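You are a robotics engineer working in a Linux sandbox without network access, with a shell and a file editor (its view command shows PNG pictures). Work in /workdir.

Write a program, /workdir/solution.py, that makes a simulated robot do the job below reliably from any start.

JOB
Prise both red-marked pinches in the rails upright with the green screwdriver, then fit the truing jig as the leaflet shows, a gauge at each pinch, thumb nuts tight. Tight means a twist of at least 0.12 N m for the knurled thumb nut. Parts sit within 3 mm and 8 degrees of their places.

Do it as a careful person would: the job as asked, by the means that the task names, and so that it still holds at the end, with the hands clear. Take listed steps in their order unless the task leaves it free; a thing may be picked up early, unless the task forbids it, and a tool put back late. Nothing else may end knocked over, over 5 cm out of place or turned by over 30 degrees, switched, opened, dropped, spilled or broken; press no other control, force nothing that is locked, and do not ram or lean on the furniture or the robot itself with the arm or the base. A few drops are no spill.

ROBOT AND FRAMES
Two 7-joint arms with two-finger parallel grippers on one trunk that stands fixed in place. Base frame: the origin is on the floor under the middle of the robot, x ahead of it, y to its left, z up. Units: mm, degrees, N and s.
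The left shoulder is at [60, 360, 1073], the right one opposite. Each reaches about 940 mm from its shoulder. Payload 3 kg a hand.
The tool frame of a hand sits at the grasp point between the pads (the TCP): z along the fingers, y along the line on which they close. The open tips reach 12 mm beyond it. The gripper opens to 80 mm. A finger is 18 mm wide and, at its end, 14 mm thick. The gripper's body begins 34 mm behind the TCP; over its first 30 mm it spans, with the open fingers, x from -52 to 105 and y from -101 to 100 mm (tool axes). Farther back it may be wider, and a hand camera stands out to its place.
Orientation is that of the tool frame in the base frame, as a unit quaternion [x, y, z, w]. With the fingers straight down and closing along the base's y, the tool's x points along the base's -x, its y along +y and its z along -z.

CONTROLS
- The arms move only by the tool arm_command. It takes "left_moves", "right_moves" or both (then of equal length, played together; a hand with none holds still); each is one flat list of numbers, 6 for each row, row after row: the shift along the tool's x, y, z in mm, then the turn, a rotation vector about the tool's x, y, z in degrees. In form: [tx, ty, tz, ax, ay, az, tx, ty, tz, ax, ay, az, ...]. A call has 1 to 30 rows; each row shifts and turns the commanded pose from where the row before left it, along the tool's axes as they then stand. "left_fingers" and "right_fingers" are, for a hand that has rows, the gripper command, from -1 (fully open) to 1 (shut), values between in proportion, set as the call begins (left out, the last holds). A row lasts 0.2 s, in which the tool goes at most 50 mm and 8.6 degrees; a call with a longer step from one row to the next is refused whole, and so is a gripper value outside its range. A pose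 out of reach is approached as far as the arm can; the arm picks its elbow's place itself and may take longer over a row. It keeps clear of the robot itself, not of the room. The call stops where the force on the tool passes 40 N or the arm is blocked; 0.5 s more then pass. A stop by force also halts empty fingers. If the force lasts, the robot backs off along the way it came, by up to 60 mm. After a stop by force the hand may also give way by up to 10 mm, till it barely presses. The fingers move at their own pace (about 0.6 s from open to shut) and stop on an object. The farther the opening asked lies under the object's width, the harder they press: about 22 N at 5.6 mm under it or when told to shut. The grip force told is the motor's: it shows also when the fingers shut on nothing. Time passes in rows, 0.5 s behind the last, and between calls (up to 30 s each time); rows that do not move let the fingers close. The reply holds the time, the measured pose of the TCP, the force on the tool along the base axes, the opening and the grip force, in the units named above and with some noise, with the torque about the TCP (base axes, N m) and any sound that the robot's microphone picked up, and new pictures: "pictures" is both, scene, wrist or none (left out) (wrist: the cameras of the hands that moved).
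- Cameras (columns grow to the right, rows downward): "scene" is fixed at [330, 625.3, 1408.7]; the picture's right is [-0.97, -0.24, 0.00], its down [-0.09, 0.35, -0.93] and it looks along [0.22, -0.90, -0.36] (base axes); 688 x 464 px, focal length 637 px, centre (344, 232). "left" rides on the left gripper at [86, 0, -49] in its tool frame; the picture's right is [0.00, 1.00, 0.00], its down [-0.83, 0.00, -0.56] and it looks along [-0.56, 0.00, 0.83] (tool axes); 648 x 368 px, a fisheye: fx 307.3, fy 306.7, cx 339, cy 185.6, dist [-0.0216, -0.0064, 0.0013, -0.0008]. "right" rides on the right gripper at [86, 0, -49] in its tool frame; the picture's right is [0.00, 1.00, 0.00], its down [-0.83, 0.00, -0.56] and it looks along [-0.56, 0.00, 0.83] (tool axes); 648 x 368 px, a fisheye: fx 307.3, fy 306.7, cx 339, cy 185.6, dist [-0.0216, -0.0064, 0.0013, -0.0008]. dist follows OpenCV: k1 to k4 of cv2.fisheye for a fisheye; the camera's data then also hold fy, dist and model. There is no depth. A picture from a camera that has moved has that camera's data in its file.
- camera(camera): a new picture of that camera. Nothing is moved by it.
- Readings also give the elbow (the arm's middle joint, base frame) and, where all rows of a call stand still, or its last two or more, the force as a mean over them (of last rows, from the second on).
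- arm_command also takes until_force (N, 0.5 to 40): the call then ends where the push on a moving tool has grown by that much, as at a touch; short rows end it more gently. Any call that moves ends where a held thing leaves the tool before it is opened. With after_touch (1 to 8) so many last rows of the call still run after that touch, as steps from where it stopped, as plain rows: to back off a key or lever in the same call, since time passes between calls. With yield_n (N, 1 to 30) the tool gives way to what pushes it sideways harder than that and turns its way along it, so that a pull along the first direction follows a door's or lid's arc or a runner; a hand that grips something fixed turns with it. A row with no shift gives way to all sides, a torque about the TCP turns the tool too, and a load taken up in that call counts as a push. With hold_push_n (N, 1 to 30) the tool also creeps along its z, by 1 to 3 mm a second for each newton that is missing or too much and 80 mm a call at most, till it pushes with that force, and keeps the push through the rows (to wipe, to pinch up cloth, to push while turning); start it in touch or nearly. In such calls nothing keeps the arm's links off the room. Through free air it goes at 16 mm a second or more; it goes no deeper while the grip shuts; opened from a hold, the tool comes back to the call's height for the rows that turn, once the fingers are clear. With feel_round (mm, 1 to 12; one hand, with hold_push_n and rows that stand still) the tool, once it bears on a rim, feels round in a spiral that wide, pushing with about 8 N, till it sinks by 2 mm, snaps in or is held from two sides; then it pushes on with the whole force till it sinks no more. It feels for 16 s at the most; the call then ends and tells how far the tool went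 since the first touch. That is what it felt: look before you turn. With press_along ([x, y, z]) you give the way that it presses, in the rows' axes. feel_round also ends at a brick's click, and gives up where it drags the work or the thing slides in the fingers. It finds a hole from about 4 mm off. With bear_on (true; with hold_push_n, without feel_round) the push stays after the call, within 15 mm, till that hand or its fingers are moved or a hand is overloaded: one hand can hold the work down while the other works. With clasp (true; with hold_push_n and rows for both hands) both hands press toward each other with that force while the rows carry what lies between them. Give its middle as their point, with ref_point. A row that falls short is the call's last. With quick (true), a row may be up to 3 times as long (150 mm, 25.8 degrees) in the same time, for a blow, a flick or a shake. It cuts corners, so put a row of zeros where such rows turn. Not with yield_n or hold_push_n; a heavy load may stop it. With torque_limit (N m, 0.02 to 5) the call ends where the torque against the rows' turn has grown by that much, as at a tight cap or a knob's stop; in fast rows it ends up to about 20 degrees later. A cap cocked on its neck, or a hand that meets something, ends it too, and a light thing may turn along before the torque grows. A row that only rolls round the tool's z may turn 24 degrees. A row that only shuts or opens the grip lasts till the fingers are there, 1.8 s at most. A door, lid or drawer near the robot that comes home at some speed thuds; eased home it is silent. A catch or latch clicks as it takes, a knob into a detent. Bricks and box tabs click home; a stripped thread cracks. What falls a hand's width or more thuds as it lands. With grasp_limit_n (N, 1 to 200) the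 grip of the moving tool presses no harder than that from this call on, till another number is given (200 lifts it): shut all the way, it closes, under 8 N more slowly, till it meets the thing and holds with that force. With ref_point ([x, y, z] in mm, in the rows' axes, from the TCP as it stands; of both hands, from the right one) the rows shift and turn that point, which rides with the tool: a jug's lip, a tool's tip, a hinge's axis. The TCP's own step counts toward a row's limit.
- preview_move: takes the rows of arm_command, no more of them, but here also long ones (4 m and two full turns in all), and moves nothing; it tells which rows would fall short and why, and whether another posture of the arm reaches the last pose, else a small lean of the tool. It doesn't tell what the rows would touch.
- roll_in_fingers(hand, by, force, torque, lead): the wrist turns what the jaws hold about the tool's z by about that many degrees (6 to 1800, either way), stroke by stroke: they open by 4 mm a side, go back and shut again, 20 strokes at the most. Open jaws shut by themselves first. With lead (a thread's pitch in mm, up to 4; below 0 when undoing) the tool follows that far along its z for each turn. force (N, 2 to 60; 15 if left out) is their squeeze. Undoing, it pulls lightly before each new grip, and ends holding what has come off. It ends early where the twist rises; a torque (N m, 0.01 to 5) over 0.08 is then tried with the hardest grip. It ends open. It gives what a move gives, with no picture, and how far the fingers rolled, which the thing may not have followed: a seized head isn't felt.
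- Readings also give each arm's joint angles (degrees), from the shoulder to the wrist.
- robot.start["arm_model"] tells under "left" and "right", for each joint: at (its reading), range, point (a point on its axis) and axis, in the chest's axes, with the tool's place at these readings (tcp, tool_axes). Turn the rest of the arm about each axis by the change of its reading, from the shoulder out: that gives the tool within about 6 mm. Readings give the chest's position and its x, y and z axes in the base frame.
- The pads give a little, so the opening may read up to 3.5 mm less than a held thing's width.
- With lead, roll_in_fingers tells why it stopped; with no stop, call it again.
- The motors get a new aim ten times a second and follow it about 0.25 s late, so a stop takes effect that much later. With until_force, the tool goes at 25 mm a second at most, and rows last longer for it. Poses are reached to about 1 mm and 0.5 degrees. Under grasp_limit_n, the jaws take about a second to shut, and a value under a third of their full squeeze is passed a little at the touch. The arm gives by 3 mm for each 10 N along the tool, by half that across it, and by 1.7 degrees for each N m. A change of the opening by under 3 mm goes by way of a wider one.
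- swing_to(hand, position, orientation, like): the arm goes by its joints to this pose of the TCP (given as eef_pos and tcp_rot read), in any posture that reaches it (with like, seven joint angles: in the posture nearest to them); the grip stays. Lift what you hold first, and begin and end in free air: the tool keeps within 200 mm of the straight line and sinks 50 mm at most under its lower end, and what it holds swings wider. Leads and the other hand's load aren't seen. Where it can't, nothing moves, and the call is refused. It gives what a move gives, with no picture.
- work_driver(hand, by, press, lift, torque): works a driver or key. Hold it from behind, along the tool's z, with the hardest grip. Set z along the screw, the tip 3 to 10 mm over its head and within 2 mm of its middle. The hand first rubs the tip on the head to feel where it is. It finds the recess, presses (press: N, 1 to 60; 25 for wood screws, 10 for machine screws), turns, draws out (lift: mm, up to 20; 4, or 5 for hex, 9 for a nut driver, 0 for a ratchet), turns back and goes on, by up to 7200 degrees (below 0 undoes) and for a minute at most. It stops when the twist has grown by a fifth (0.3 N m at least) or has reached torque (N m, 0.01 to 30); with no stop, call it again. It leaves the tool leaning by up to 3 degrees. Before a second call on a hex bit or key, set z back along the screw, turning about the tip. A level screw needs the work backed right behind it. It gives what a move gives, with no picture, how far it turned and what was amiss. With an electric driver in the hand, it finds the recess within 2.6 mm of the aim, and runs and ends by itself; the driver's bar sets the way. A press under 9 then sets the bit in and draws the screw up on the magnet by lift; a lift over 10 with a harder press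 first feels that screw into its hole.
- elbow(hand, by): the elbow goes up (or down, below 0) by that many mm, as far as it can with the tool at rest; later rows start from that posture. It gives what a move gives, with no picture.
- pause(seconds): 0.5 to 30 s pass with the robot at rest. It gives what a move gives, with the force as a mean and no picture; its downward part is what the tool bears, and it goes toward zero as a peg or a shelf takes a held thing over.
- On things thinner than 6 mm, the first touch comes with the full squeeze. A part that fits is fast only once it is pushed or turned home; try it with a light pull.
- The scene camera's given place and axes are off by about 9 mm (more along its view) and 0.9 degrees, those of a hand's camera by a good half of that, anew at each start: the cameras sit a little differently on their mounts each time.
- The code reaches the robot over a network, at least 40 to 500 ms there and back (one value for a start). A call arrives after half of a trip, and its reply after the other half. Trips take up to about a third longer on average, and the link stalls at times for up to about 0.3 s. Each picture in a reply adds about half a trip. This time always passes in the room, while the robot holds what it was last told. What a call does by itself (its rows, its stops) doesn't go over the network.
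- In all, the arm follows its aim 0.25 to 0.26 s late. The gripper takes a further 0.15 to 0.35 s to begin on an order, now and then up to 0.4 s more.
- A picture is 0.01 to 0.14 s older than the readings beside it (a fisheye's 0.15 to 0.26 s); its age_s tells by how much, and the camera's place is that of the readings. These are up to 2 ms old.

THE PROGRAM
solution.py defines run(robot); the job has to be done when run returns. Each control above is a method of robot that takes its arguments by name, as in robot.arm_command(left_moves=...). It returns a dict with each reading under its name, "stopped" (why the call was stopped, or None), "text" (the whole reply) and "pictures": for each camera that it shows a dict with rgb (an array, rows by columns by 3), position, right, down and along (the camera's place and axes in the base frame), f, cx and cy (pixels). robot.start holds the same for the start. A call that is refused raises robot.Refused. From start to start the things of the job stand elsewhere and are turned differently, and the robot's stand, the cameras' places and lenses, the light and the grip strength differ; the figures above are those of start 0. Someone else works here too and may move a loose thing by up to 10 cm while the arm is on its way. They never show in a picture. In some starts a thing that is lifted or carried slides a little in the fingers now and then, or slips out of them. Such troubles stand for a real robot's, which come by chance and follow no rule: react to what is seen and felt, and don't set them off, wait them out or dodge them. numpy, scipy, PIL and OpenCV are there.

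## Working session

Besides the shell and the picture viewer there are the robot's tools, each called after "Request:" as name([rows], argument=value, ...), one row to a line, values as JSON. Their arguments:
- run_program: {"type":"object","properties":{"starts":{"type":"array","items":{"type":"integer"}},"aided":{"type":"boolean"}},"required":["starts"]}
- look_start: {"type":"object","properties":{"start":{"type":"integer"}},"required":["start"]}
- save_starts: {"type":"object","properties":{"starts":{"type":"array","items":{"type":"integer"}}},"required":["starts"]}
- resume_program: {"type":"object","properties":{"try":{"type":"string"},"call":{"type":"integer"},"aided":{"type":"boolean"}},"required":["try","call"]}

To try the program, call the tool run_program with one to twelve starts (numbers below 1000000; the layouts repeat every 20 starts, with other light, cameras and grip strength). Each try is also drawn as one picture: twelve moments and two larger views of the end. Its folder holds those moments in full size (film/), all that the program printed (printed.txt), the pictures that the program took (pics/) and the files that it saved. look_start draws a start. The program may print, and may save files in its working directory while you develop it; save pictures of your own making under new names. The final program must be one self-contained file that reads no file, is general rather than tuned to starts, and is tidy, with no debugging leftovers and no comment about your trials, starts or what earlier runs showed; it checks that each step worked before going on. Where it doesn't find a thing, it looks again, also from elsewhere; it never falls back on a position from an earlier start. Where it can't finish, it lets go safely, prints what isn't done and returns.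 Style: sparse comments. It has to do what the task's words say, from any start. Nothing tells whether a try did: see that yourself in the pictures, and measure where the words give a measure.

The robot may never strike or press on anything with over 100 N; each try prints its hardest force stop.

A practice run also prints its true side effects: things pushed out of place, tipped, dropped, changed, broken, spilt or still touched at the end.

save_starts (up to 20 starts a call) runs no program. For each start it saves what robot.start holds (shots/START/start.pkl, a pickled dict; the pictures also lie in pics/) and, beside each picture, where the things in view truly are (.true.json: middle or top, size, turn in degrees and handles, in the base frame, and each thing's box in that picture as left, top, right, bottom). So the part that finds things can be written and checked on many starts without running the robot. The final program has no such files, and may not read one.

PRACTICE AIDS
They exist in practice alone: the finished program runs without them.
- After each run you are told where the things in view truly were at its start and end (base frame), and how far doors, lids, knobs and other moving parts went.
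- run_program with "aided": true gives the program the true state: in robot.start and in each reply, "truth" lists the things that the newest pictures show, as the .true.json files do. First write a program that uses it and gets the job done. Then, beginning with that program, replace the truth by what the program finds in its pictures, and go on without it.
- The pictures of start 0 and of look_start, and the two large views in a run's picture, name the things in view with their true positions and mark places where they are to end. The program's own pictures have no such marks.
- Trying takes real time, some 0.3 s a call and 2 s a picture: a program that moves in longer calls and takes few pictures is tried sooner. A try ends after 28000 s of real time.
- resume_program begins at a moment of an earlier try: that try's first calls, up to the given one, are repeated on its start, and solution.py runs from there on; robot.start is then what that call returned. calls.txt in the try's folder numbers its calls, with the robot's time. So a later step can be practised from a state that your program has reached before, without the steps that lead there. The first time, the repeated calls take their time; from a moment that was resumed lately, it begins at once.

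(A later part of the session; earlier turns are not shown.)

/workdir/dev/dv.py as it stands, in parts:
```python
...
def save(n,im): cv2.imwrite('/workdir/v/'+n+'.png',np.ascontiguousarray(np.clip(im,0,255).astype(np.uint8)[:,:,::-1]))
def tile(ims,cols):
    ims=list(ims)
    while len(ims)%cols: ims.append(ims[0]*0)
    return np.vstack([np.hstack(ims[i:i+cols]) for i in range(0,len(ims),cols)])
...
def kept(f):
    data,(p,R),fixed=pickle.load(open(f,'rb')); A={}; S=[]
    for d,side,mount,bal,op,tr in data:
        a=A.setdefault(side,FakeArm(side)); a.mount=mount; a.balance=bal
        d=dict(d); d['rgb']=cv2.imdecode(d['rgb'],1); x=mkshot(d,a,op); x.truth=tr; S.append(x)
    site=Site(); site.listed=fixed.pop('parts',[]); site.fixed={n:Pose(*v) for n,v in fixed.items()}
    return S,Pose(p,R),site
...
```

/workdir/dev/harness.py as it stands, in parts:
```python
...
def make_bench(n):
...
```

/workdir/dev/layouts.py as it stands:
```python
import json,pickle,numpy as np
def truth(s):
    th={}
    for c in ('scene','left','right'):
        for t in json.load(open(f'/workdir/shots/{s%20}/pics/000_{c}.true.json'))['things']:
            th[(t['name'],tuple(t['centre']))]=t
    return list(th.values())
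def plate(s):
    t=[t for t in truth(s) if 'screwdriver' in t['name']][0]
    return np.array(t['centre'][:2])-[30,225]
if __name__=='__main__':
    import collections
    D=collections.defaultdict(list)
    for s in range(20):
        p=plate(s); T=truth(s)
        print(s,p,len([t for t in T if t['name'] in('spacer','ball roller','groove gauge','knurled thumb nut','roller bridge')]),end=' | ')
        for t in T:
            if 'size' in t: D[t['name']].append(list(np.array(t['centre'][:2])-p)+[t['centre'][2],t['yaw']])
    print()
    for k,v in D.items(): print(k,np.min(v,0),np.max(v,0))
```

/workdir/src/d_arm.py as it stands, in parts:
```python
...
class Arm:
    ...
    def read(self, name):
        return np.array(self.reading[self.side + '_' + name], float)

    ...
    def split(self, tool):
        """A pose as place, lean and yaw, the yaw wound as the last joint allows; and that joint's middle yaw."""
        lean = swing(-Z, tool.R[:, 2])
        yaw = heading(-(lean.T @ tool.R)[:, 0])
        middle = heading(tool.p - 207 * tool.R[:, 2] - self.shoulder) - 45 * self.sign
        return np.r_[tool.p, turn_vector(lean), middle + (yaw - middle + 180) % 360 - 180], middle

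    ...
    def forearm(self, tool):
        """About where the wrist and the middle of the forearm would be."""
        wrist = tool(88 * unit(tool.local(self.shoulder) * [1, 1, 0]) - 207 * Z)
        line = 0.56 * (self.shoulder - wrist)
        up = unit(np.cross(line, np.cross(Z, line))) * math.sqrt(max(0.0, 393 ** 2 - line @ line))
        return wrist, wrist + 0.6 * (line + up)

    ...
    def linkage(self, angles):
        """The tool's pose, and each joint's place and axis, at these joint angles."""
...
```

```bash
cd /workdir; f(){ grep -v "lean" data/r024/$1/log.txt | sed -E 's/np.float64//g; s/  */ /g; s/\[ /[/g; s/; the commanded pose is now the measured one//; s/([0-9]\.[0-9]{2})[0-9]+/\1/g' | grep -v "^ File\|^ ~\|^ yield\|^ to_do" | cut -c1-220; }; f 127 | sed -n '/^1208 picked/,$p' | head -50; f 127 | grep -B4 -A3 "!!"; echo; f 118 | grep "left\|!!" | head -32; f 118 | grep "!!"
```

```text
1208 picked -0.1 21.5 [0.8 0. 6.6]
1211 load 0.29 [1.6 0. -0. ] TRUE[-0.2 -0.1 -0.1] t0
1215 down 8.3 of 11.0 [-0.5 -0.2]
1215 roll [-0.4 0.5 4.8] None 960.0
1215 roll [-0.4 0.8 0.9] None 900.0
1215 roll [0.4 -1.1 0.1] the twist at the wrist rose to the torque asked for 417.0
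1386 twist 0.1 0.15 33.9
1389 twist 0.1 0.1 33.9
1391 twist 0.1 0.12 33.7
1393 twist 0.1 0.13 34.0
1397 roll [0.4 -1.1 0.1] the twist at the wrist rose to the torque asked for 1.0
1413 twist -0.05 0.17 34.3
1426 sits thumb nut 0.31 [0.2 -0.3 1.1] 3.1 TRUE[-0.2 0.2 -0.5] t0
1434 inspect thumb nut right [-77.2 -289.5 14.5] 0 0.28 TRUE[0.4 -0.7 -0.4] t0
1434 grasp right 1.1 [0. 0. 0. 0.] [0. -0. 6.7] 33.94 True
1442 hover 0.42 [0.6 0.1 0. ]
1455 picked -0.1 21.0 [-0.1 0. 6.5]
1459 load 0.32 [1.9 -0. -0. ] TRUE[0.3 -0.6 0.5] t0
1469 down 8.4 of 11.0 [-0.5 -0.2]
1469 roll [-0.2 -0.1 4.9] None 960.0
1469 roll [-0. -0.1 1.7] None 900.0
1469 roll [0.4 -5.7 3.5] None 542.0
1655 twist 0.19 0.1 34.1
1657 twist 0.19 0.13 34.5
1659 twist 0.19 0.15 34.1
1661 twist 0.19 0.11 33.7
3201 end: real 3516 s, cpu 218 s, 128 pictures
 591 grasp right 0.4 [0. 0. 0. 0.] [0. -0. 9.5] 31.97 True
 598 hover 0.56 [0.5 -0. 0. ]
 609 picked -0.4 18.5 [0.1 -0. 9.3]
 612 load 0.11 [1.2 -0. -0. ] TRUE[0.5 -0.1 0.1] t0
 619 !! right stopped in row 14 (right hand): the force on the tool passed its limit at 40 N (the readings are from after th [467.3 -50.6 985.7] [20.2 0. 17.1 132.2 -0.1 47.4 37.5]
 619 down 0.5 of 47.0 [0.2 -0.7]
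 632 sits spacer 0.34 [0.2 -0.5 0.4] 1.8 TRUE[-0.3 0.4 -0.3] t0
 642 inspect spacer right [22.2 84.6 4. ] 0 0.49 TRUE[-0.3 0.3 0.1] t0

 36 calibrate left True [440.5 -49.6 972.7] 0.03 [1.2 1.7 2.6 -0.7 0.1 -0.1]
 53 elbow left [-22.1 485.8 1363.2] [-38.2 456.1 1371. ] [36.9 -39.2 -11.2 134.8 -1.3 82.2 -74.2] None
 215 elbow left [-47.9 323.9 1379.2] [-38.5 349.1 1382.6] [6.8 -31.5 15.7 124.5 0.3 67.6 23.3] None
 393 elbow left [-47.1 349.3 1381.4] [-48.5 348.7 1379.1] [7.1 -32.8 17. 134.1 0.6 59.1 24.9] None
 396 elbow left [-12.6 340.8 1390.9] [-13.4 341.7 1390.5] [9. -25.8 21.7 116.5 3.7 78.8 31.2] None
 668 grasp left 2.2 [0. 0. 0. 0.] [0. -0. 9.5] 31.96 True
 696 elbow left [-29.7 132.8 1289.7] [66.7 195.3 1357.9] [-69.7 -18.9 130.1 109.6 17. 59.1 53.1] None
 714 !! left stopped in row 10 (left hand): the force on the tool passed its limit at 40 N (the readings are from after the [463.8 -49.7 985.7] [-80.8 -17.8 123.4 118.2 18.8 53.4 32.5]
 721 elbow left [100.1 204.5 1357.4] [116.9 221.3 1364.2] [-87.4 -15.5 131.9 107.5 9.1 58.5 41.5] None
 729 elbow left [104.8 408.5 1393. ] [83.1 386.1 1397.4] [-115.7 15.8 157.3 138.2 -7.8 57.9 -13.4] None
 729 no route left [-80.3 45.4 61.2] [5.6 9.7 0. -30.2] 0 [-115.7 15.8 157.3 138.2 -7.8 57.9 -13.4]
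 729 no route left [-117.3 34.7 44.1] [22.6 13. 0. -60.2] 0 [-115.7 15.8 157.3 138.2 -7.8 57.9 -13.4]
 729 no route left [-60.2 82.7 75. ] [0. 1.3 0. -0.2] 0 [-115.7 15.8 157.3 138.2 -7.8 57.9 -13.4]
 739 inspect roller left [-83.7 117.9 -6.5] 0 0.71 TRUE[-0.6 -0.4 -0.4] t0
 739 grasp left 0.5 [0. 0. 0. -30.] [-0. 0. 8.7] 46.96 True
 757 elbow left [108.8 439.9 1386. ] [90.3 423.7 1392. ] [-103.1 22.2 148.3 146.6 -14.4 53.8 25.9] None
1056 elbow left [-27.1 588.8 1289.5] [-101.3 475.8 1335.2] [-151. 50.8 163.3 124.7 -13.4 104.5 14.4] None
1061 elbow left [53.5 497.7 1369.3] [45.9 421.9 1394.9] [-146.1 21. 149.1 144.6 4.6 74.9 34.6] None
1061 no route left [-87.1 170.8 32.1] [40. -0. 0. -90.] 0 [-146.1 21. 149.1 144.6 4.6 74.9 34.6]
1061 elbow left [44.4 421.6 1393.5] [45.9 421.9 1394.9] [-146. 21.1 149.1 144.6 4.5 74.9 34.7] None
1061 no route left [-104.3 175.4 32.1] [34.6 -20. 0. -120. ] 0 [-146. 21.1 149.1 144.6 4.5 74.9 34.7]
1061 elbow left [44.1 422. 1393.4] [45.9 421.9 1394.9] [-146. 21.1 149.1 144.6 4.5 74.9 34.7] None
1078 inspect bridge left [-51.9 265.8 -7.5] 0 0.67 TRUE[-0.4 -0.4 -0.4] t0
1078 grasp left 10.5 [-8.9 -4.6 0. -62.5] [-0. -0. 10.7] 36.00 False
1084 elbow left [133.3 503.4 1357.3] [79.2 460.3 1383.4] [-103.1 29.9 149. 154.7 -50. 57.7 -70.8] None
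1104 elbow left [39.4 573.9 1319.2] [-12.1 480.5 1367.2] [-134.8 38.3 154.4 161.9 -13.4 46.3 -30.4] None
1104 no route left [-99.1 77.9 29. ] [-7.1 -7.1 0. -45. ] 0 [-134.8 38.3 154.4 161.9 -13.4 46.3 -30.4]
1104 elbow left [-11.6 482.8 1367.2] [-24.4 454.1 1373.7] [-142.9 36.4 163.2 162.1 -5.5 45.4 -36.3] None
1104 no route left [-53.3 266.9 328.2] [-8.6 -4.8 0. -62.7] 0 [-142.9 36.4 163.2 162.1 -5.5 45.4 -36.3]
1104 elbow left [-24.5 454. 1374.3] [-24.4 454.1 1373.7] [-142.9 36.4 163.2 162.1 -5.6 45.4 -36.3] None
1104 no route left [-67.6 307.6 328.2] [-8.6 -4.8 0. -62.7] 0 [-142.9 36.4 163.2 162.1 -5.6 45.4 -36.3]
1104 elbow left [-24.5 454. 1374.3] [-24.4 454.1 1373.7] [-142.9 36.4 163.2 162.1 -5.6 45.4 -36.3] None
 714 !! left stopped in row 10 (left hand): the force on the tool passed its limit at 40 N (the readings are from after the [463.8 -49.7 985.7] [-80.8 -17.8 123.4 118.2 18.8 53.4 32.5]
```

```bash
cd /workdir; awk '$2>1460' data/r024/127/calls.txt | head -30; tail -3 data/r024/127/calls.txt; cat runs/024_start127/printed.txt | head; grep -h " roll " data/r0*/*/log.txt | awk '{print}' | sed -E 's/  */ /g; s/\[ /[/g' | awk -F'[][]' '{split($2,a," "); if (a[1]^2+a[2]^2>4) print}' | head -20; grep -h " roll " data/r0*/*/log.txt | wc -l
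```

```text
688 1462.0 s arm_command
689 1463.4 s arm_command
690 1464.8 s arm_command
691 1466.1 s arm_command
692 1467.5 s arm_command
693 1469.0 s arm_command
694 1529.4 s roll_in_fingers
695 1589.3 s roll_in_fingers
696 1650.6 s roll_in_fingers
697 1652.8 s arm_command
698 1655.0 s arm_command
699 1657.1 s arm_command
700 1659.3 s arm_command
701 1661.5 s arm_command
702 1663.6 s arm_command
703 1665.6 s arm_command
704 1666.6 s arm_command
705 1667.6 s arm_command
706 1668.6 s arm_command
707 1669.6 s arm_command
708 1670.5 s arm_command
709 1671.6 s arm_command
710 1672.5 s arm_command
711 1673.5 s arm_command
712 1674.5 s arm_command
713 1675.5 s arm_command
714 1676.5 s arm_command
715 1677.5 s arm_command
716 1678.5 s arm_command
717 1679.5 s arm_command
2246 3199.0 s arm_command
2247 3200.0 s arm_command
2248 3201.0 s arm_command
time cap
1348 roll [567.3 -0.1 1029.2] None 1110.0
1348 roll [567.3 -0.2 1026.1] None 900.0
1348 roll [568.3 -2. 1024.4] None 900.0
1348 roll [566.8 0.4 1023.8] None 900.0
1348 roll [566.7 0.1 1024. ] the twist at the wrist rose to the torque asked for 473.0
1009 roll [517.2 -0.3 1026.8] None 970.0
1009 roll [516.8 0.2 1023.7] None 900.0
1009 roll [517.1 -0.2 1022.4] the twist at the wrist rose to the torque asked for 427.0
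1221 roll [562.8 -0.4 1026.6] None 1110.0
1221 roll [562.9 -0.2 1024.7] None 900.0
1221 roll [562.9 -0.2 1024.2] the twist at the wrist rose to the torque asked for 364.0
1579 roll [566.9 -99.6 1027. ] None 1000.0
1579 roll [567.3 -100.5 1023.1] None 900.0
1579 roll [567.1 -100.2 1021.5] the twist at the wrist rose to the torque asked for 416.0
1795 roll [612.9 -99.7 1029.7] None 940.0
1795 roll [612.8 -99.6 1026.3] None 900.0
1795 roll [613. -100.2 1024.5] the twist at the wrist rose to the torque asked for 598.0
1166 roll [567.3 -0.4 1026.6] None 1140.0
1166 roll [567. 0.1 1023.1] None 900.0
1166 roll [566.7 -0.1 1022.4] the twist at the wrist rose to the torque asked for 293.0
152
```

View /workdir/data/r024/127/film.png

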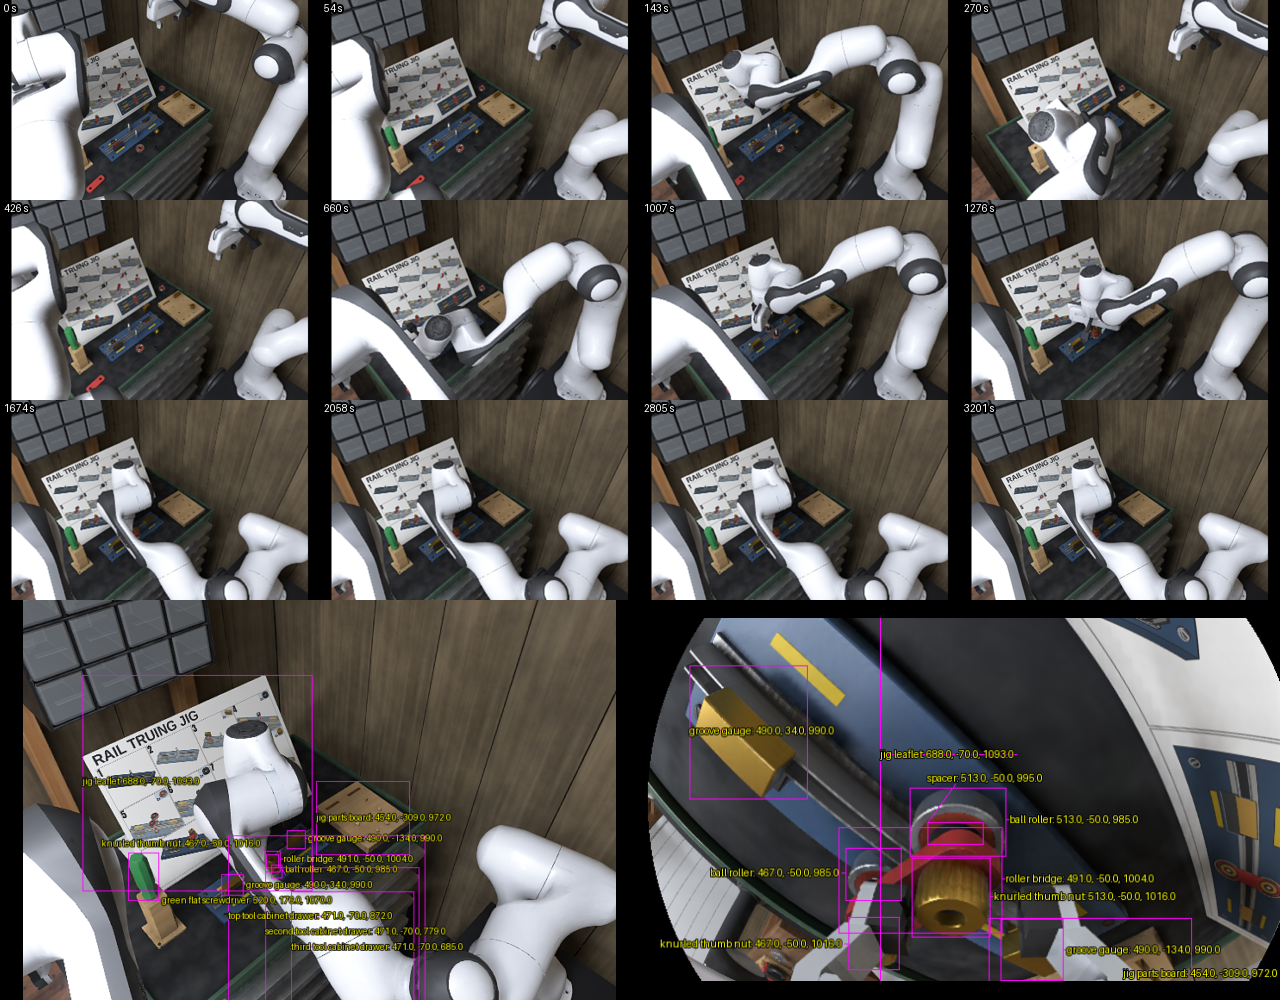

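```bash
cd /workdir; grep -h "blocked" data/r02*/*/log.txt | sed -E 's/  */ /g; s/; the commanded.*th //' | cut -c1-200; cat > /tmp/a.py <<'E'
exec(open('/workdir/dev/dv.py').read())
import json
S,pose,site=kept('data/r024/100/search008.pkl')
S2,_,_=kept('data/r024/100/search010.pkl')
L=[s for s in S+S2 if s.arm.side=='left']
for s in L: print(s.eye.p.round(), s.eye.R[:,2].round(2))
L=sorted(L,key=lambda s:-s.eye.R[0,2]-s.eye.R[1,2]*.5)
save('a',tile([s.rgb for s in L[:4]]+[cv2.resize(cv2.imread('runs/024_start100/film/10_2212s.png')[:,:,::-1],(648,368)),cv2.imread('runs/024_start100/pics/000_left.png')[:,:,::-1]],2))
E
python3 /tmp/a.py
```

```text
 64 !! left stopped in row 5 (left hand): the arm was blocked (forearm on something outside)[ 761.7 215.1 1076.2]
 136 !! right stopped in row 10 (right hand): the arm was blocked; the commanded pose is now the measured one [ 409.6 -289. 1093.7]
 875 !! right stopped in row 11 (right hand): the arm was blocked; the commanded pose is now the measured one [ 339.1 -335.9 1277.2]
 877 !! right stopped in row 6 (right hand): the arm was blocked; the commanded pose is now the measured one [ 336.7 -351.9 1299.5]
 70 !! left stopped in row 6 (left hand): the arm was blocked (forearm on something outside)[ 766.3 215.6 1078.9] [ 26.4 19.4 -14.6 100.5 -15.9 36.6 -137.6]
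 72 !! left stopped in row 3 (left hand): the arm was blocked (forearm on something outside)[ 764.9 205.5 1091.8] [ 23.2 18.3 -10.6 99.9 -11.9 37.2 -149.4]
1536 !! left stopped in row 5 (left hand): the arm was blocked (forearm on something outside)[ 789.3 328.8 1086.2] [ -24.6 24.9 34.7 93.8 -38.6 48. -120.3]
1690 elbow left [ 256.4 422.4 1326.4] [ 238.7 378.3 1346.4] [ -14. 19.7 18.4 98.8 -29.7 43.4 -128.9] stopped (left hand): the arm was blocked (forearm on something outside); the commanded pose is now 
1825 !! left stopped in row 8 (left hand): the arm was blocked (forearm on something outside)[ 789.8 327.8 1093.2] [ -1.3 21.4 7.3 93.2 -24.1 46.2 -130.8]
1826 !! left stopped in row 3 (left hand): the arm was blocked (forearm on something outside)[ 789.2 326.5 1100.7] [ -3. 19.5 8.3 96.4 -23.4 40.8 -135. ]
1941 !! left stopped in row 5 (left hand): the arm was blocked (forearm on something outside)[ 790.3 328.8 1086.7] [ -25.5 25.7 36.4 93. -41.1 49.7 -121.2]
2221 !! left stopped in row 6 (left hand): the arm was blocked (forearm on something outside)[ 780.7 321.6 1079.3] [ -10.9 22.6 18.9 93.3 -25.9 49.7 -130.2]
2351 elbow left [ 264.5 420.4 1320.5] [ 258.8 395.8 1329.8] [ -23.1 25.1 33. 93.2 -39. 48.8 -122.4] stopped (left hand): the arm was blocked (forearm on something outside); the commanded pose is now t
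2497 elbow left [ 256.4 427.9 1325. ] [ 247.8 378.5 1337.1] [ -13.1 21.1 18.2 97.9 -30.3 43. -127.9] stopped (left hand): the arm was blocked (forearm on something outside); the commanded pose is now 
2616 !! left stopped in row 6 (left hand): the arm was blocked (forearm on something outside)[ 780.1 320.2 1078.5] [ 4.9 21.6 0.5 93.5 -16.6 48.4 -135.2]
2617 !! left stopped in row 3 (left hand): the arm was blocked; the commanded pose is now the measured one [ 774.4 319.8 1095.7] [ 6.6 18.1 -1.1 97.9 -21.9 43.6 -130.7]
2618 !! left stopped in row 3 (left hand): the arm was blocked (forearm on something outside)[ 776.7 319.1 1101.4] [ 4.3 16.4 0.4 101.5 -20.4 36. -137.9]
2878 !! right stopped in row 11 (right hand): the arm was blocked; the commanded pose is now the measured one [ 334.7 -362.7 1290.3] [ 31.6 -50.5 -17.2 126.1 -12.2 103.3 19.1]
[ 467.  292. 1169.] [ 0.08  0.14 -0.99]
[ 568.  294. 1169.] [ 0.08  0.13 -0.99]
[ 598.  293. 1157.] [ 0.17  0.29 -0.94]
[ 708.  328. 1156.] [-0.   -0.02 -1.  ]
[ 799.  292. 1157.] [ 0.    0.16 -0.99]
[ 704.  250. 1157.] [-0.01 -0.09 -1.  ]
[ 570.  259. 1156.] [-0.   -0.09 -1.  ]
[ 466.  262. 1157.] [-0.04 -0.08 -1.  ]
[ 468.   86. 1170.] [ 0.13  0.08 -0.99]
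[ 497.   86. 1168.] [ 0.39  0.22 -0.89]
[ 671.   84. 1169.] [-0.13 -0.08 -0.99]
[ 402.  178. 1122.] [ 0.61  0.36 -0.71]
[ 401.   89. 1120.] [ 0.61  0.36 -0.71]
[ 402.   -1. 1121.] [ 0.61  0.36 -0.71]
[ 431.   49. 1132.] [ 0.65  0.38 -0.66]
[ 563.   -0. 1130.] [ 0.61  0.36 -0.71]
[ 485.  122. 1159.] [ 0.65  0.38 -0.65]
[ 481.   89. 1119.] [ 0.61  0.36 -0.7 ]
[ 432.  227. 1120.] [ 0.65  0.38 -0.66]
[ 513.  365. 1121.] [ 0.71  0.   -0.71]
[ 597.  361. 1116.] [ 0.71  0.   -0.71]
[ 656.  296. 1121.] [ 0.76  0.   -0.65]
[ 780.  317. 1119.] [-0.61 -0.35 -0.71]
[ 675.  276. 1123.] [ 0.65 -0.37 -0.66]
[ 829.  278. 1202.] [ 0.03 -0.   -1.  ]
[ 798.  337. 1203.] [ 0.02  0.01 -1.  ]
```

View /workdir/v/a.png

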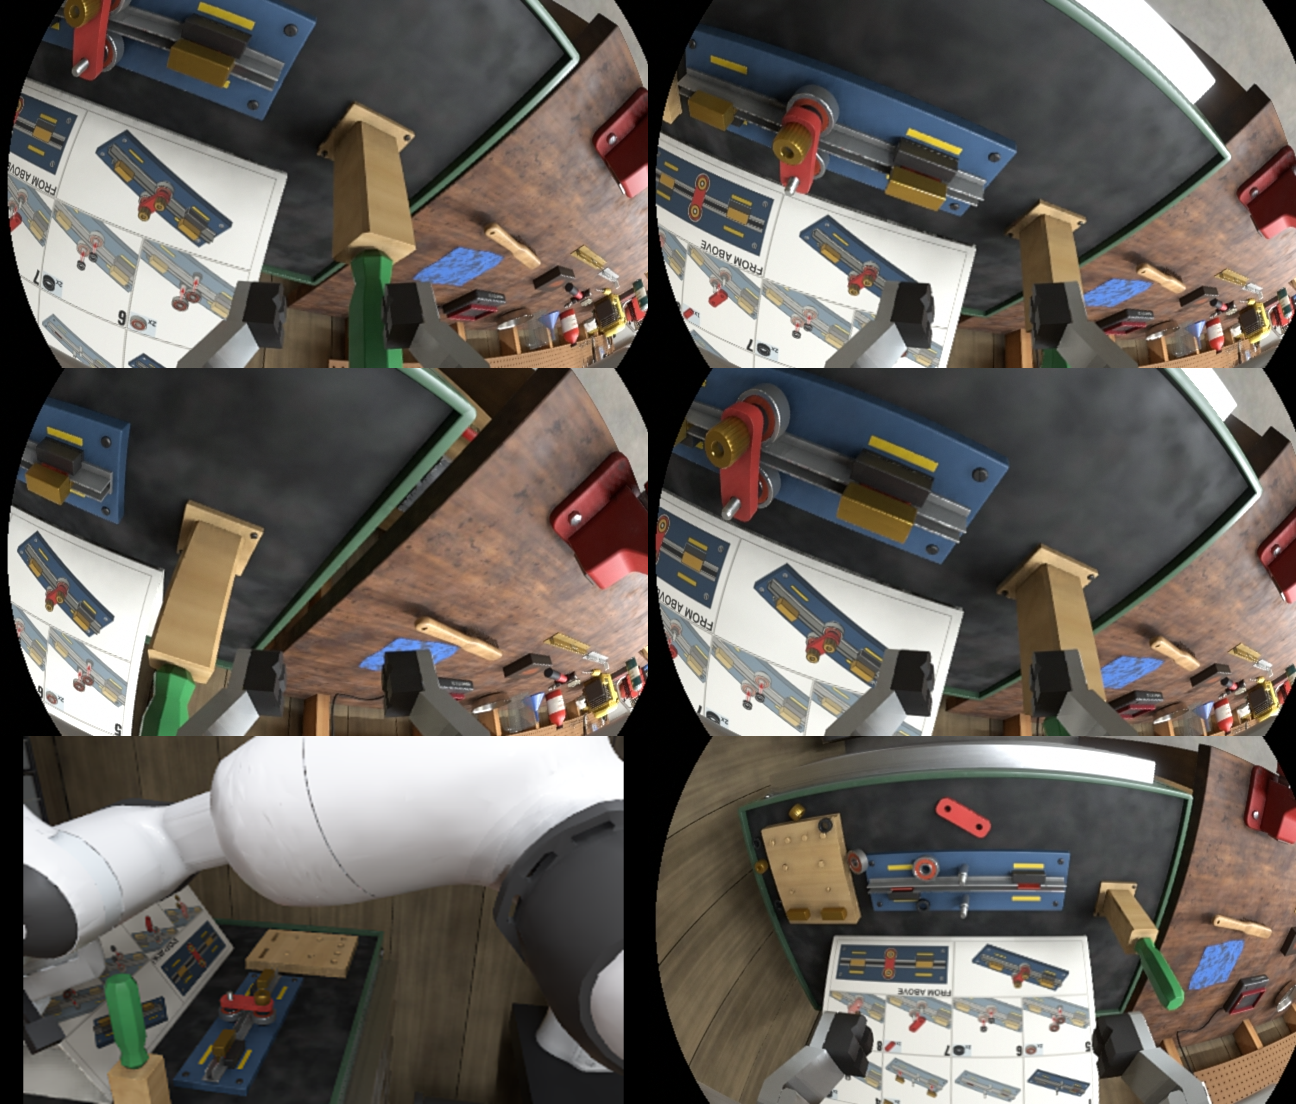

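```bash
cd /workdir; sed -n 1,60p dev/harness.py; cat > /tmp/a.py <<'E'
exec(open('/workdir/dev/harness.py').read().split("if __name__")[0])
b=make_bench(0); a=b.left
ev=[([-24.6,24.9,34.7,93.8,-38.6,48.,-120.3],0),([-14.,19.7,18.4,98.8,-29.7,43.4,-128.9],0),([-1.3,21.4,7.3,93.2,-24.1,46.2,-130.8],0),([-3.,19.5,8.3,96.4,-23.4,40.8,-135.],0),([4.9,21.6,0.5,93.5,-16.6,48.4,-135.2],0),([6.6,18.1,-1.1,97.9,-21.9,43.6,-130.7],0),([4.3,16.4,0.4,101.5,-20.4,36.,-137.9],0),([26.4,19.4,-14.6,100.5,-15.9,36.6,-137.6],-100),([23.2,18.3,-10.6,99.9,-11.9,37.2,-149.4],-100)]
for q,dy in ev:
    tool,P,A=a.linkage(np.array(q)); top=np.array([620,225+dy,1173.])
    w=P[5]; d=top-w; f=A[4]; s=A[5]; u=np.cross(f,s)
    print(tool.p.round(),w.round(),'along forearm %.0f, along j6 %.0f, third %.0f'%(d@f,d@s,d@u), s.round(2), f.round(2), 'approx wrist',a.forearm(tool)[0].round())
print(a.model['range'], a.model['point'])
E
python3 /tmp/a.py
```

```text
exec(open('/workdir/dev/dv.py').read())
def note(*a): pass
def keep(*a): return ''
NAMES = {'spacer': SPACER, 'ball roller': ROLLER, 'knurled thumb nut': NUT, 'groove gauge': GAUGE, 'roller bridge': BRIDGE}
class FakeRobot:
    def __init__(s,n): s.start=pickle.load(open(f'/workdir/shots/{n%20}/start.pkl','rb'))
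def make_bench(n):
    b=Bench(FakeRobot(n)); o=np.r_[layouts.plate(n),972.]; T=layouts.truth(n)
    bd=[t for t in T if 'board' in t['name']][0]
    b.fixed=dict(plate=Pose(o),leaflet=Pose(o+[99,-20,-12]),stand=Pose(o+[30,225,-12]),tray=Pose(o+[80.5,-20,-12]),board=flat_pose(*bd['centre'][:2],960,bd['yaw']+90))
    b.fixed['driver']=b.fixed['stand']@STOWED; b.surveyed=True
    for t in T:
        k=NAMES.get(t['name'])
        if not k: continue
        c=np.array(t['centre'],float); tilt=t['tilt']
        if k.round:
            c[2]=np.mean(t['foot_top_z']); 
            if tilt>90: tilt=180-tilt
            if tilt:
                Q=b.points(); Q=Q[np.linalg.norm(Q-c,axis=1)<30].reshape(-1,3)
                def bad(R):
                    L=Pose(c,R).local(Q); d=np.maximum(np.hypot(L[:,0],L[:,1])-k.half[0],np.abs(L[:,2])-k.half[2])
                    return np.maximum(0,-d).sum()
                R=min(tilts(tilt,72),key=bad)
            else: R=np.eye(3)
            pose=Pose(c,R)
        elif k is BRIDGE: pose=flat_pose(c[0],c[1],964.5,t['yaw']+90)
        else:
            R=turn(Z,t['yaw'])@turn(X,tilt); pose=Pose(c+6.5*R[:,2],R)
        b.parts.append(Part(k,pose,0.6))
    for a in b.arms:
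        a.reading=dict(a.reading); a.reading[a.side+'_eef_pos']=a.rest.p; a.reading[a.side+'_tcp_rot']=[0,1,0,0]
    return b
def desc(b,p): 
    return '%s(%d,%d,%d t%d)'%(p.kind.name[:2],*(b.plate.local(p.pose.p)+[0,0,12]),slope(p.pose.R[:,2]))
if __name__=='__main__':
  for n in map(int,sys.argv[1:]):
    b=make_bench(n); places={}
    for k,pl in assembly(): places.setdefault(k,b.plate@pl)
    out=[]
    for p in b.parts:
        t=time.time(); g=plan_grasp(b,p,places[p.kind]); t=time.time()-t
        if g and g.direct and g.cost<9: continue
        if g: out.append('%s %.0f%s %.0fs'%(desc(b,p),g.cost,'D'*int(g.direct),t)); continue
        t1=time.time(); d=plan_drag(b,p); t1=time.time()-t1
        if d:
            old=p.pose; p.pose=p.pose.shifted(d[2]); g=plan_grasp(b,p,places[p.kind]); p.pose=old
        out.append('%s NONE %.0fs drag %.0fs %s'%(desc(b,p),t,t1,d and (d[2][:2].round(),round(slope(d[1].R[:,2])),g and round(g.cost))))
    print(n,' | '.join(out),flush=True)
[ 790.  328. 1086.] [ 634.  328. 1248.] along forearm -41, along j6 -120, third 18 [0.38 0.85 0.36] [-0.89  0.22  0.41] approx wrist [ 627.  297. 1238.]
[ 775.  357. 1079.] [ 618.  345. 1240.] along forearm -44, along j6 -130, third 3 [0.28 0.9  0.34] [-0.88  0.1   0.46] approx wrist [ 615.  319. 1232.]
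[ 790.  327. 1093.] [ 633.  313. 1254.] along forearm -31, along j6 -110, third 38 [0.26 0.91 0.33] [-0.9   0.11  0.41] approx wrist [ 630.  293. 1248.]
[ 790.  327. 1101.] [ 623.  321. 1252.] along forearm -41, along j6 -113, third 30 [0.25 0.92 0.31] [-0.9   0.1   0.43] approx wrist [ 620.  301. 1246.]
[ 780.  320. 1078.] [ 633.  307. 1248.] along forearm -27, along j6 -99, third 44 [0.21 0.94 0.26] [-0.9   0.09  0.42] approx wrist [ 631.  292. 1245.]
[ 775.  320. 1096.] [ 615.  305. 1254.] along forearm -46, along j6 -99, third 32 [0.25 0.91 0.34] [-0.89  0.08  0.44] approx wrist [ 612.  286. 1248.]
[ 777.  319. 1102.] [ 605.  316. 1246.] along forearm -54, along j6 -102, third 20 [0.24 0.92 0.31] [-0.88  0.07  0.47] approx wrist [ 602.  297. 1241.]
[ 767.  216. 1079.] [ 599.  226. 1229.] along forearm -60, along j6 -100, third -7 [0.34 0.89 0.32] [-0.86  0.15  0.49] approx wrist [ 595.  212. 1225.]
[ 765.  206. 1092.] [ 597.  225. 1241.] along forearm -69, along j6 -101, third 14 [0.31 0.92 0.24] [-0.87  0.17  0.47] approx wrist [ 595.  214. 1239.]
[[-164.  164.]
 [ -99.   99.]
 [-164.  164.]
 [   6.  174.]
 [-164.  164.]
 [ -33.  179.]
 [-209.  119.]] [[ 60.  360.    0. ]
 [ 60.  360.    0. ]
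 [ 10.5 383.3 311.2]
 [ 79.4 340.2 325.4]
 [401.8 137.5 421.3]
 [401.8 137.5 421.3]
 [476.5  91.  314.3]]
```

```bash
cd /workdir; for f in data/r0*/*/log.txt; do if grep -q "left the tool\|lost it" $f; then echo "== $f"; grep -v "elbow\|lean" $f | sed -E 's/np.float64//g; s/  */ /g; s/\[ /[/g; s/([0-9]\.[0-9]{1})[0-9]+/\1/g; s/stopped in row//; s/the held thing left the tool/LEFT/' | grep -B3 -A4 "LEFT" | grep "LEFT\|search\|grasp\|lying\|inspect" | cut -c1-150 | head -9; fi; done 2>/dev/null | head -120; ls data/r0*/ | grep -c '^[0-9]'
```

```text
== data/r018/41/log.txt
 835 inspect bridge right [-98.6 110.7 -7.5] 0 0.7 TRUE[-0.2 0. -0.2] t0
 835 grasp right 2.7 [0. 0. 0. 79.5] [0. 0. 9.5] 36.0 True
 852 !! right  8 (right hand): LEFT; the commanded pose is now the measured one [440.4 110.7 1018.7]
 868 search bridge 0 3 [(array([-104.5, 110.7, -7.5]), 0.7)] 
 874 inspect bridge left [-104.4 110.2 -7.5] 0 0.6 TRUE[0.5 -0.5 -0.2] t0
== data/r018/43/log.txt
 456 grasp right 4.2 [0. 0. 0. 135.3] [0. 0. 8.2] 28.0 True
 485 !! right  8 (right hand): LEFT; the commanded pose is now the measured one [438.6 -84.3 1034.2]
 494 search gauge 0 3 [(array([-62.3, -12.7, -4. ]), 0.2)] 
 511 inspect gauge right [-63.1 -12.7 -4. ] 90 0.2 TRUE[1.2 0.4 0.1] t90
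 511 no grasp
== data/r018/44/log.txt
 194 !! left  17 (left hand): LEFT; the commanded pose is now the measured one [569.1 225.3 1269.1]
== data/r018/46/log.txt
1597 inspect thumb nut right [-22.7 0.3 44.5] 1 0.4 TRUE[-0.4 -0.2 -0.5] t0
1597 grasp right 1.0 [-1.2 0.3 0. -16.4] [-0. 0. 7.6] 34.0 True
1614 !! right  5 (right hand): LEFT; the commanded pose is now the measured one [416.3 -1. 1049.2]
1624 inspect thumb nut right [90.7 -335.9 -4.5] 0 0.4 TRUE[0.4 -0.9 -0.5] t0
1624 grasp right 0.7 [0. 0. 0. 90.] [0. 0. 6.7] 34.0 True
== data/r019/67/log.txt
 954 grasp left 7.9 [0. 0. 0. 6.4] [0. 0. 9.5] 80 False
 979 !! left  10 (left hand): LEFT; the commanded pose is now the measured one [394.1 -39.7 999.7]
 994 search bridge 0 3 [] 
1027 search bridge 130 6 [(array([-84.8, 130.4, -7.5]), 0.7)] 
1040 inspect bridge left [-85. 130.3 -7.5] 0 0.8 TRUE[0.1 -0. -0.6] t0
== data/r019/69/log.txt
 657 inspect spacer right [63.2 -156.1 -8. ] 0 0.5 TRUE[-0.1 -0.1 -0.1] t180
 657 no grasp 
 673 !! right  3 (right hand): LEFT; the commanded pose is now the measured one [534. -99. 1043.7]
 682 inspect spacer right [63.1 -156.1 -8. ] 0 0.5 TRUE[-0.1 -0.1 -0.1] t180
 682 no grasp 
 743 !! right  1 (right hand): LEFT; the commanded pose is now the measured one [615. -135.1 1017.8]
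 749 inspect spacer right [-122.8 -157. -8. ] 0 0.6 TRUE[-0.1 -0.3 -0.1] t0
 749 grasp right 0.9 [0. 0. 0. 0.] [0. -0. 9.5] 31.9 True
== data/r019/71/log.txt
1171 inspect thumb nut right [-106.5 16.5 -4.5] 0 0.4 TRUE[-0.1 -0.9 -0.2] t0
1171 grasp right 1.4 [0. 0. 0. 210.] [-0. 0. 6.7] 33.9 True
1186 !! right  7 (right hand): LEFT; the commanded pose is now the measured one [433.7 -33. 1014.3]
1196 inspect thumb nut right [-70.5 -333.4 -1. ] 90 0.3 TRUE[0. -0. 0.3] t90
1196 grasp right 7.4 [20. 0.7 0. 92.1] [0. 0. 5.] 33.9 False
== data/r019/77/log.txt
 435 grasp right 0.4 [0. 0. 0. 106.9] [0. 0. 7.2] 28.0 True
 451 !! right  7 (right hand): LEFT; the commanded pose is now the measured one [513.2 -245.3 1093.5]
 459 search gauge 0 3 [(array([44.2, -331.7, -5. ]), 0.0), (array([44.2, -331.7, -5. ]), 0.0), (array([44.2, -331.7, -5. ]), 0.0)] 
 473 inspect gauge right [42. -330.5 -0.7] 35 0.1 TRUE[-0.7 0.2 8.9] t132
== data/r019/78/log.txt
 925 inspect roller left [-84. 118.5 -6.5] 0 0.6 TRUE[0.2 -0.5 -0.4] t0
 925 grasp left 0.5 [0. 0. 0. -45.] [0. -0. 8.7] 46.9 True
 945 !! left  8 (left hand): LEFT; the commanded pose is now the measured one [356.6 68.4 1016.9]
 959 inspect roller right [0.6 -334.3 -6.5] 0 0.5 TRUE[-0.4 0.2 -0.4] t0
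 959 grasp right 1.3 [0. 0. 0. 90.] [0. 0. 8.7] 46.9 True
== data/r019/79/log.txt
 601 grasp right 1.9 [0. 0. 0. 89.9] [0. 0. 7.2] 28.0 True
 620 !! right  17 (right hand): LEFT; the commanded pose is now the measured one [491.2 35. 1033.1]
 628 inspect gauge right [39.8 -331.9 8. ] 0 0.4 TRUE[-0.2 -0.1 -0.6] t0
 628 grasp right 0.7 [0. 0. 0. 113.3] [0. 0. 7.2] 28.0 True
1480 inspect gauge right [-93.6 5.2 -4. ] 90 0.3 TRUE[0.1 -0. -0.1] t90
1480 grasp right 15.8 [0. 0. 0. 0.2] [0. 0. 6.2] 52.0 False
1504 !! right  8 (right hand): LEFT; the commanded pose is now the measured one [396. -45.6 1019.5]
1513 search gauge 0 3 [(array([-90.4, -0.7, -4. ]), 0.1), (array([-90.4, -0.7, -4. ]), 0.1), (array([-90.4, -0.7, -4. ]), 0.1), (array([-90.4, -0.7, -
1528 inspect gauge right [-90.7 -0.8 -4. ] 90 0.2 TRUE[0.1 -0.3 -0.1] t90
== data/r024/100/log.txt
1215 grasp right 8.2 [0.2 -20. 0. 0.5] [0. -0. 5.] 33.9 False
1246 !! right  1 (right hand): LEFT; the commanded pose is now the measured one [490.5 -20.1 1030.5] [21.3 -5.2 18.8 138.6 -70.8 27.1 -79.6]
1254 search thumb nut 3 [] 
1266 search thumb nut 7 [(array([29.4, -87.6, 11. ]), 0.0), (array([29.5, -74.3, 11. ]), 0.0)] 
1287 inspect thumb nut right [28. -87.1 11. ] 90 -0.2 TRUE[-71.2 -251.2 -15.8] t0
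== data/r024/114/log.txt
 453 inspect gauge right [71.5 -325.6 8. ] 0 0.6 TRUE[0.3 -0.4 -0.6] t0
 453 grasp right 0.6 [0. 0. 0. -56.3] [0. 0. 7.2] 28.0 True
 469 !! right  7 (right hand): LEFT; the commanded pose is now the measured one [561.7 -324.7 1029.3] [18.7 -5. -14.4 130.9 -1.7 53.8 61.4]
 478 search gauge 3 [(array([71.9, -326.2, 8. ]), 0.5)] 
 484 inspect gauge right [71.5 -326. 8. ] 0 0.4 TRUE[0.2 -1. -0.6] t0
== data/r024/117/log.txt
 282 !! left  13 (left hand): LEFT; the commanded pose is now the measured one [346.4 336.4 1287.4] [3.8 -45.6 -0.3 126.7 1.8 98.5 -9.5]
 372 lying? [-3.8 294.1 8. ] 0.3 [10.7 289.2 3. ] [1. 0.1 0. ]
 372 lying? [55.9 289.1 8. ] 0.3 [10.5 289.3 4. ] [1. 0.1 -0. ]
49
```

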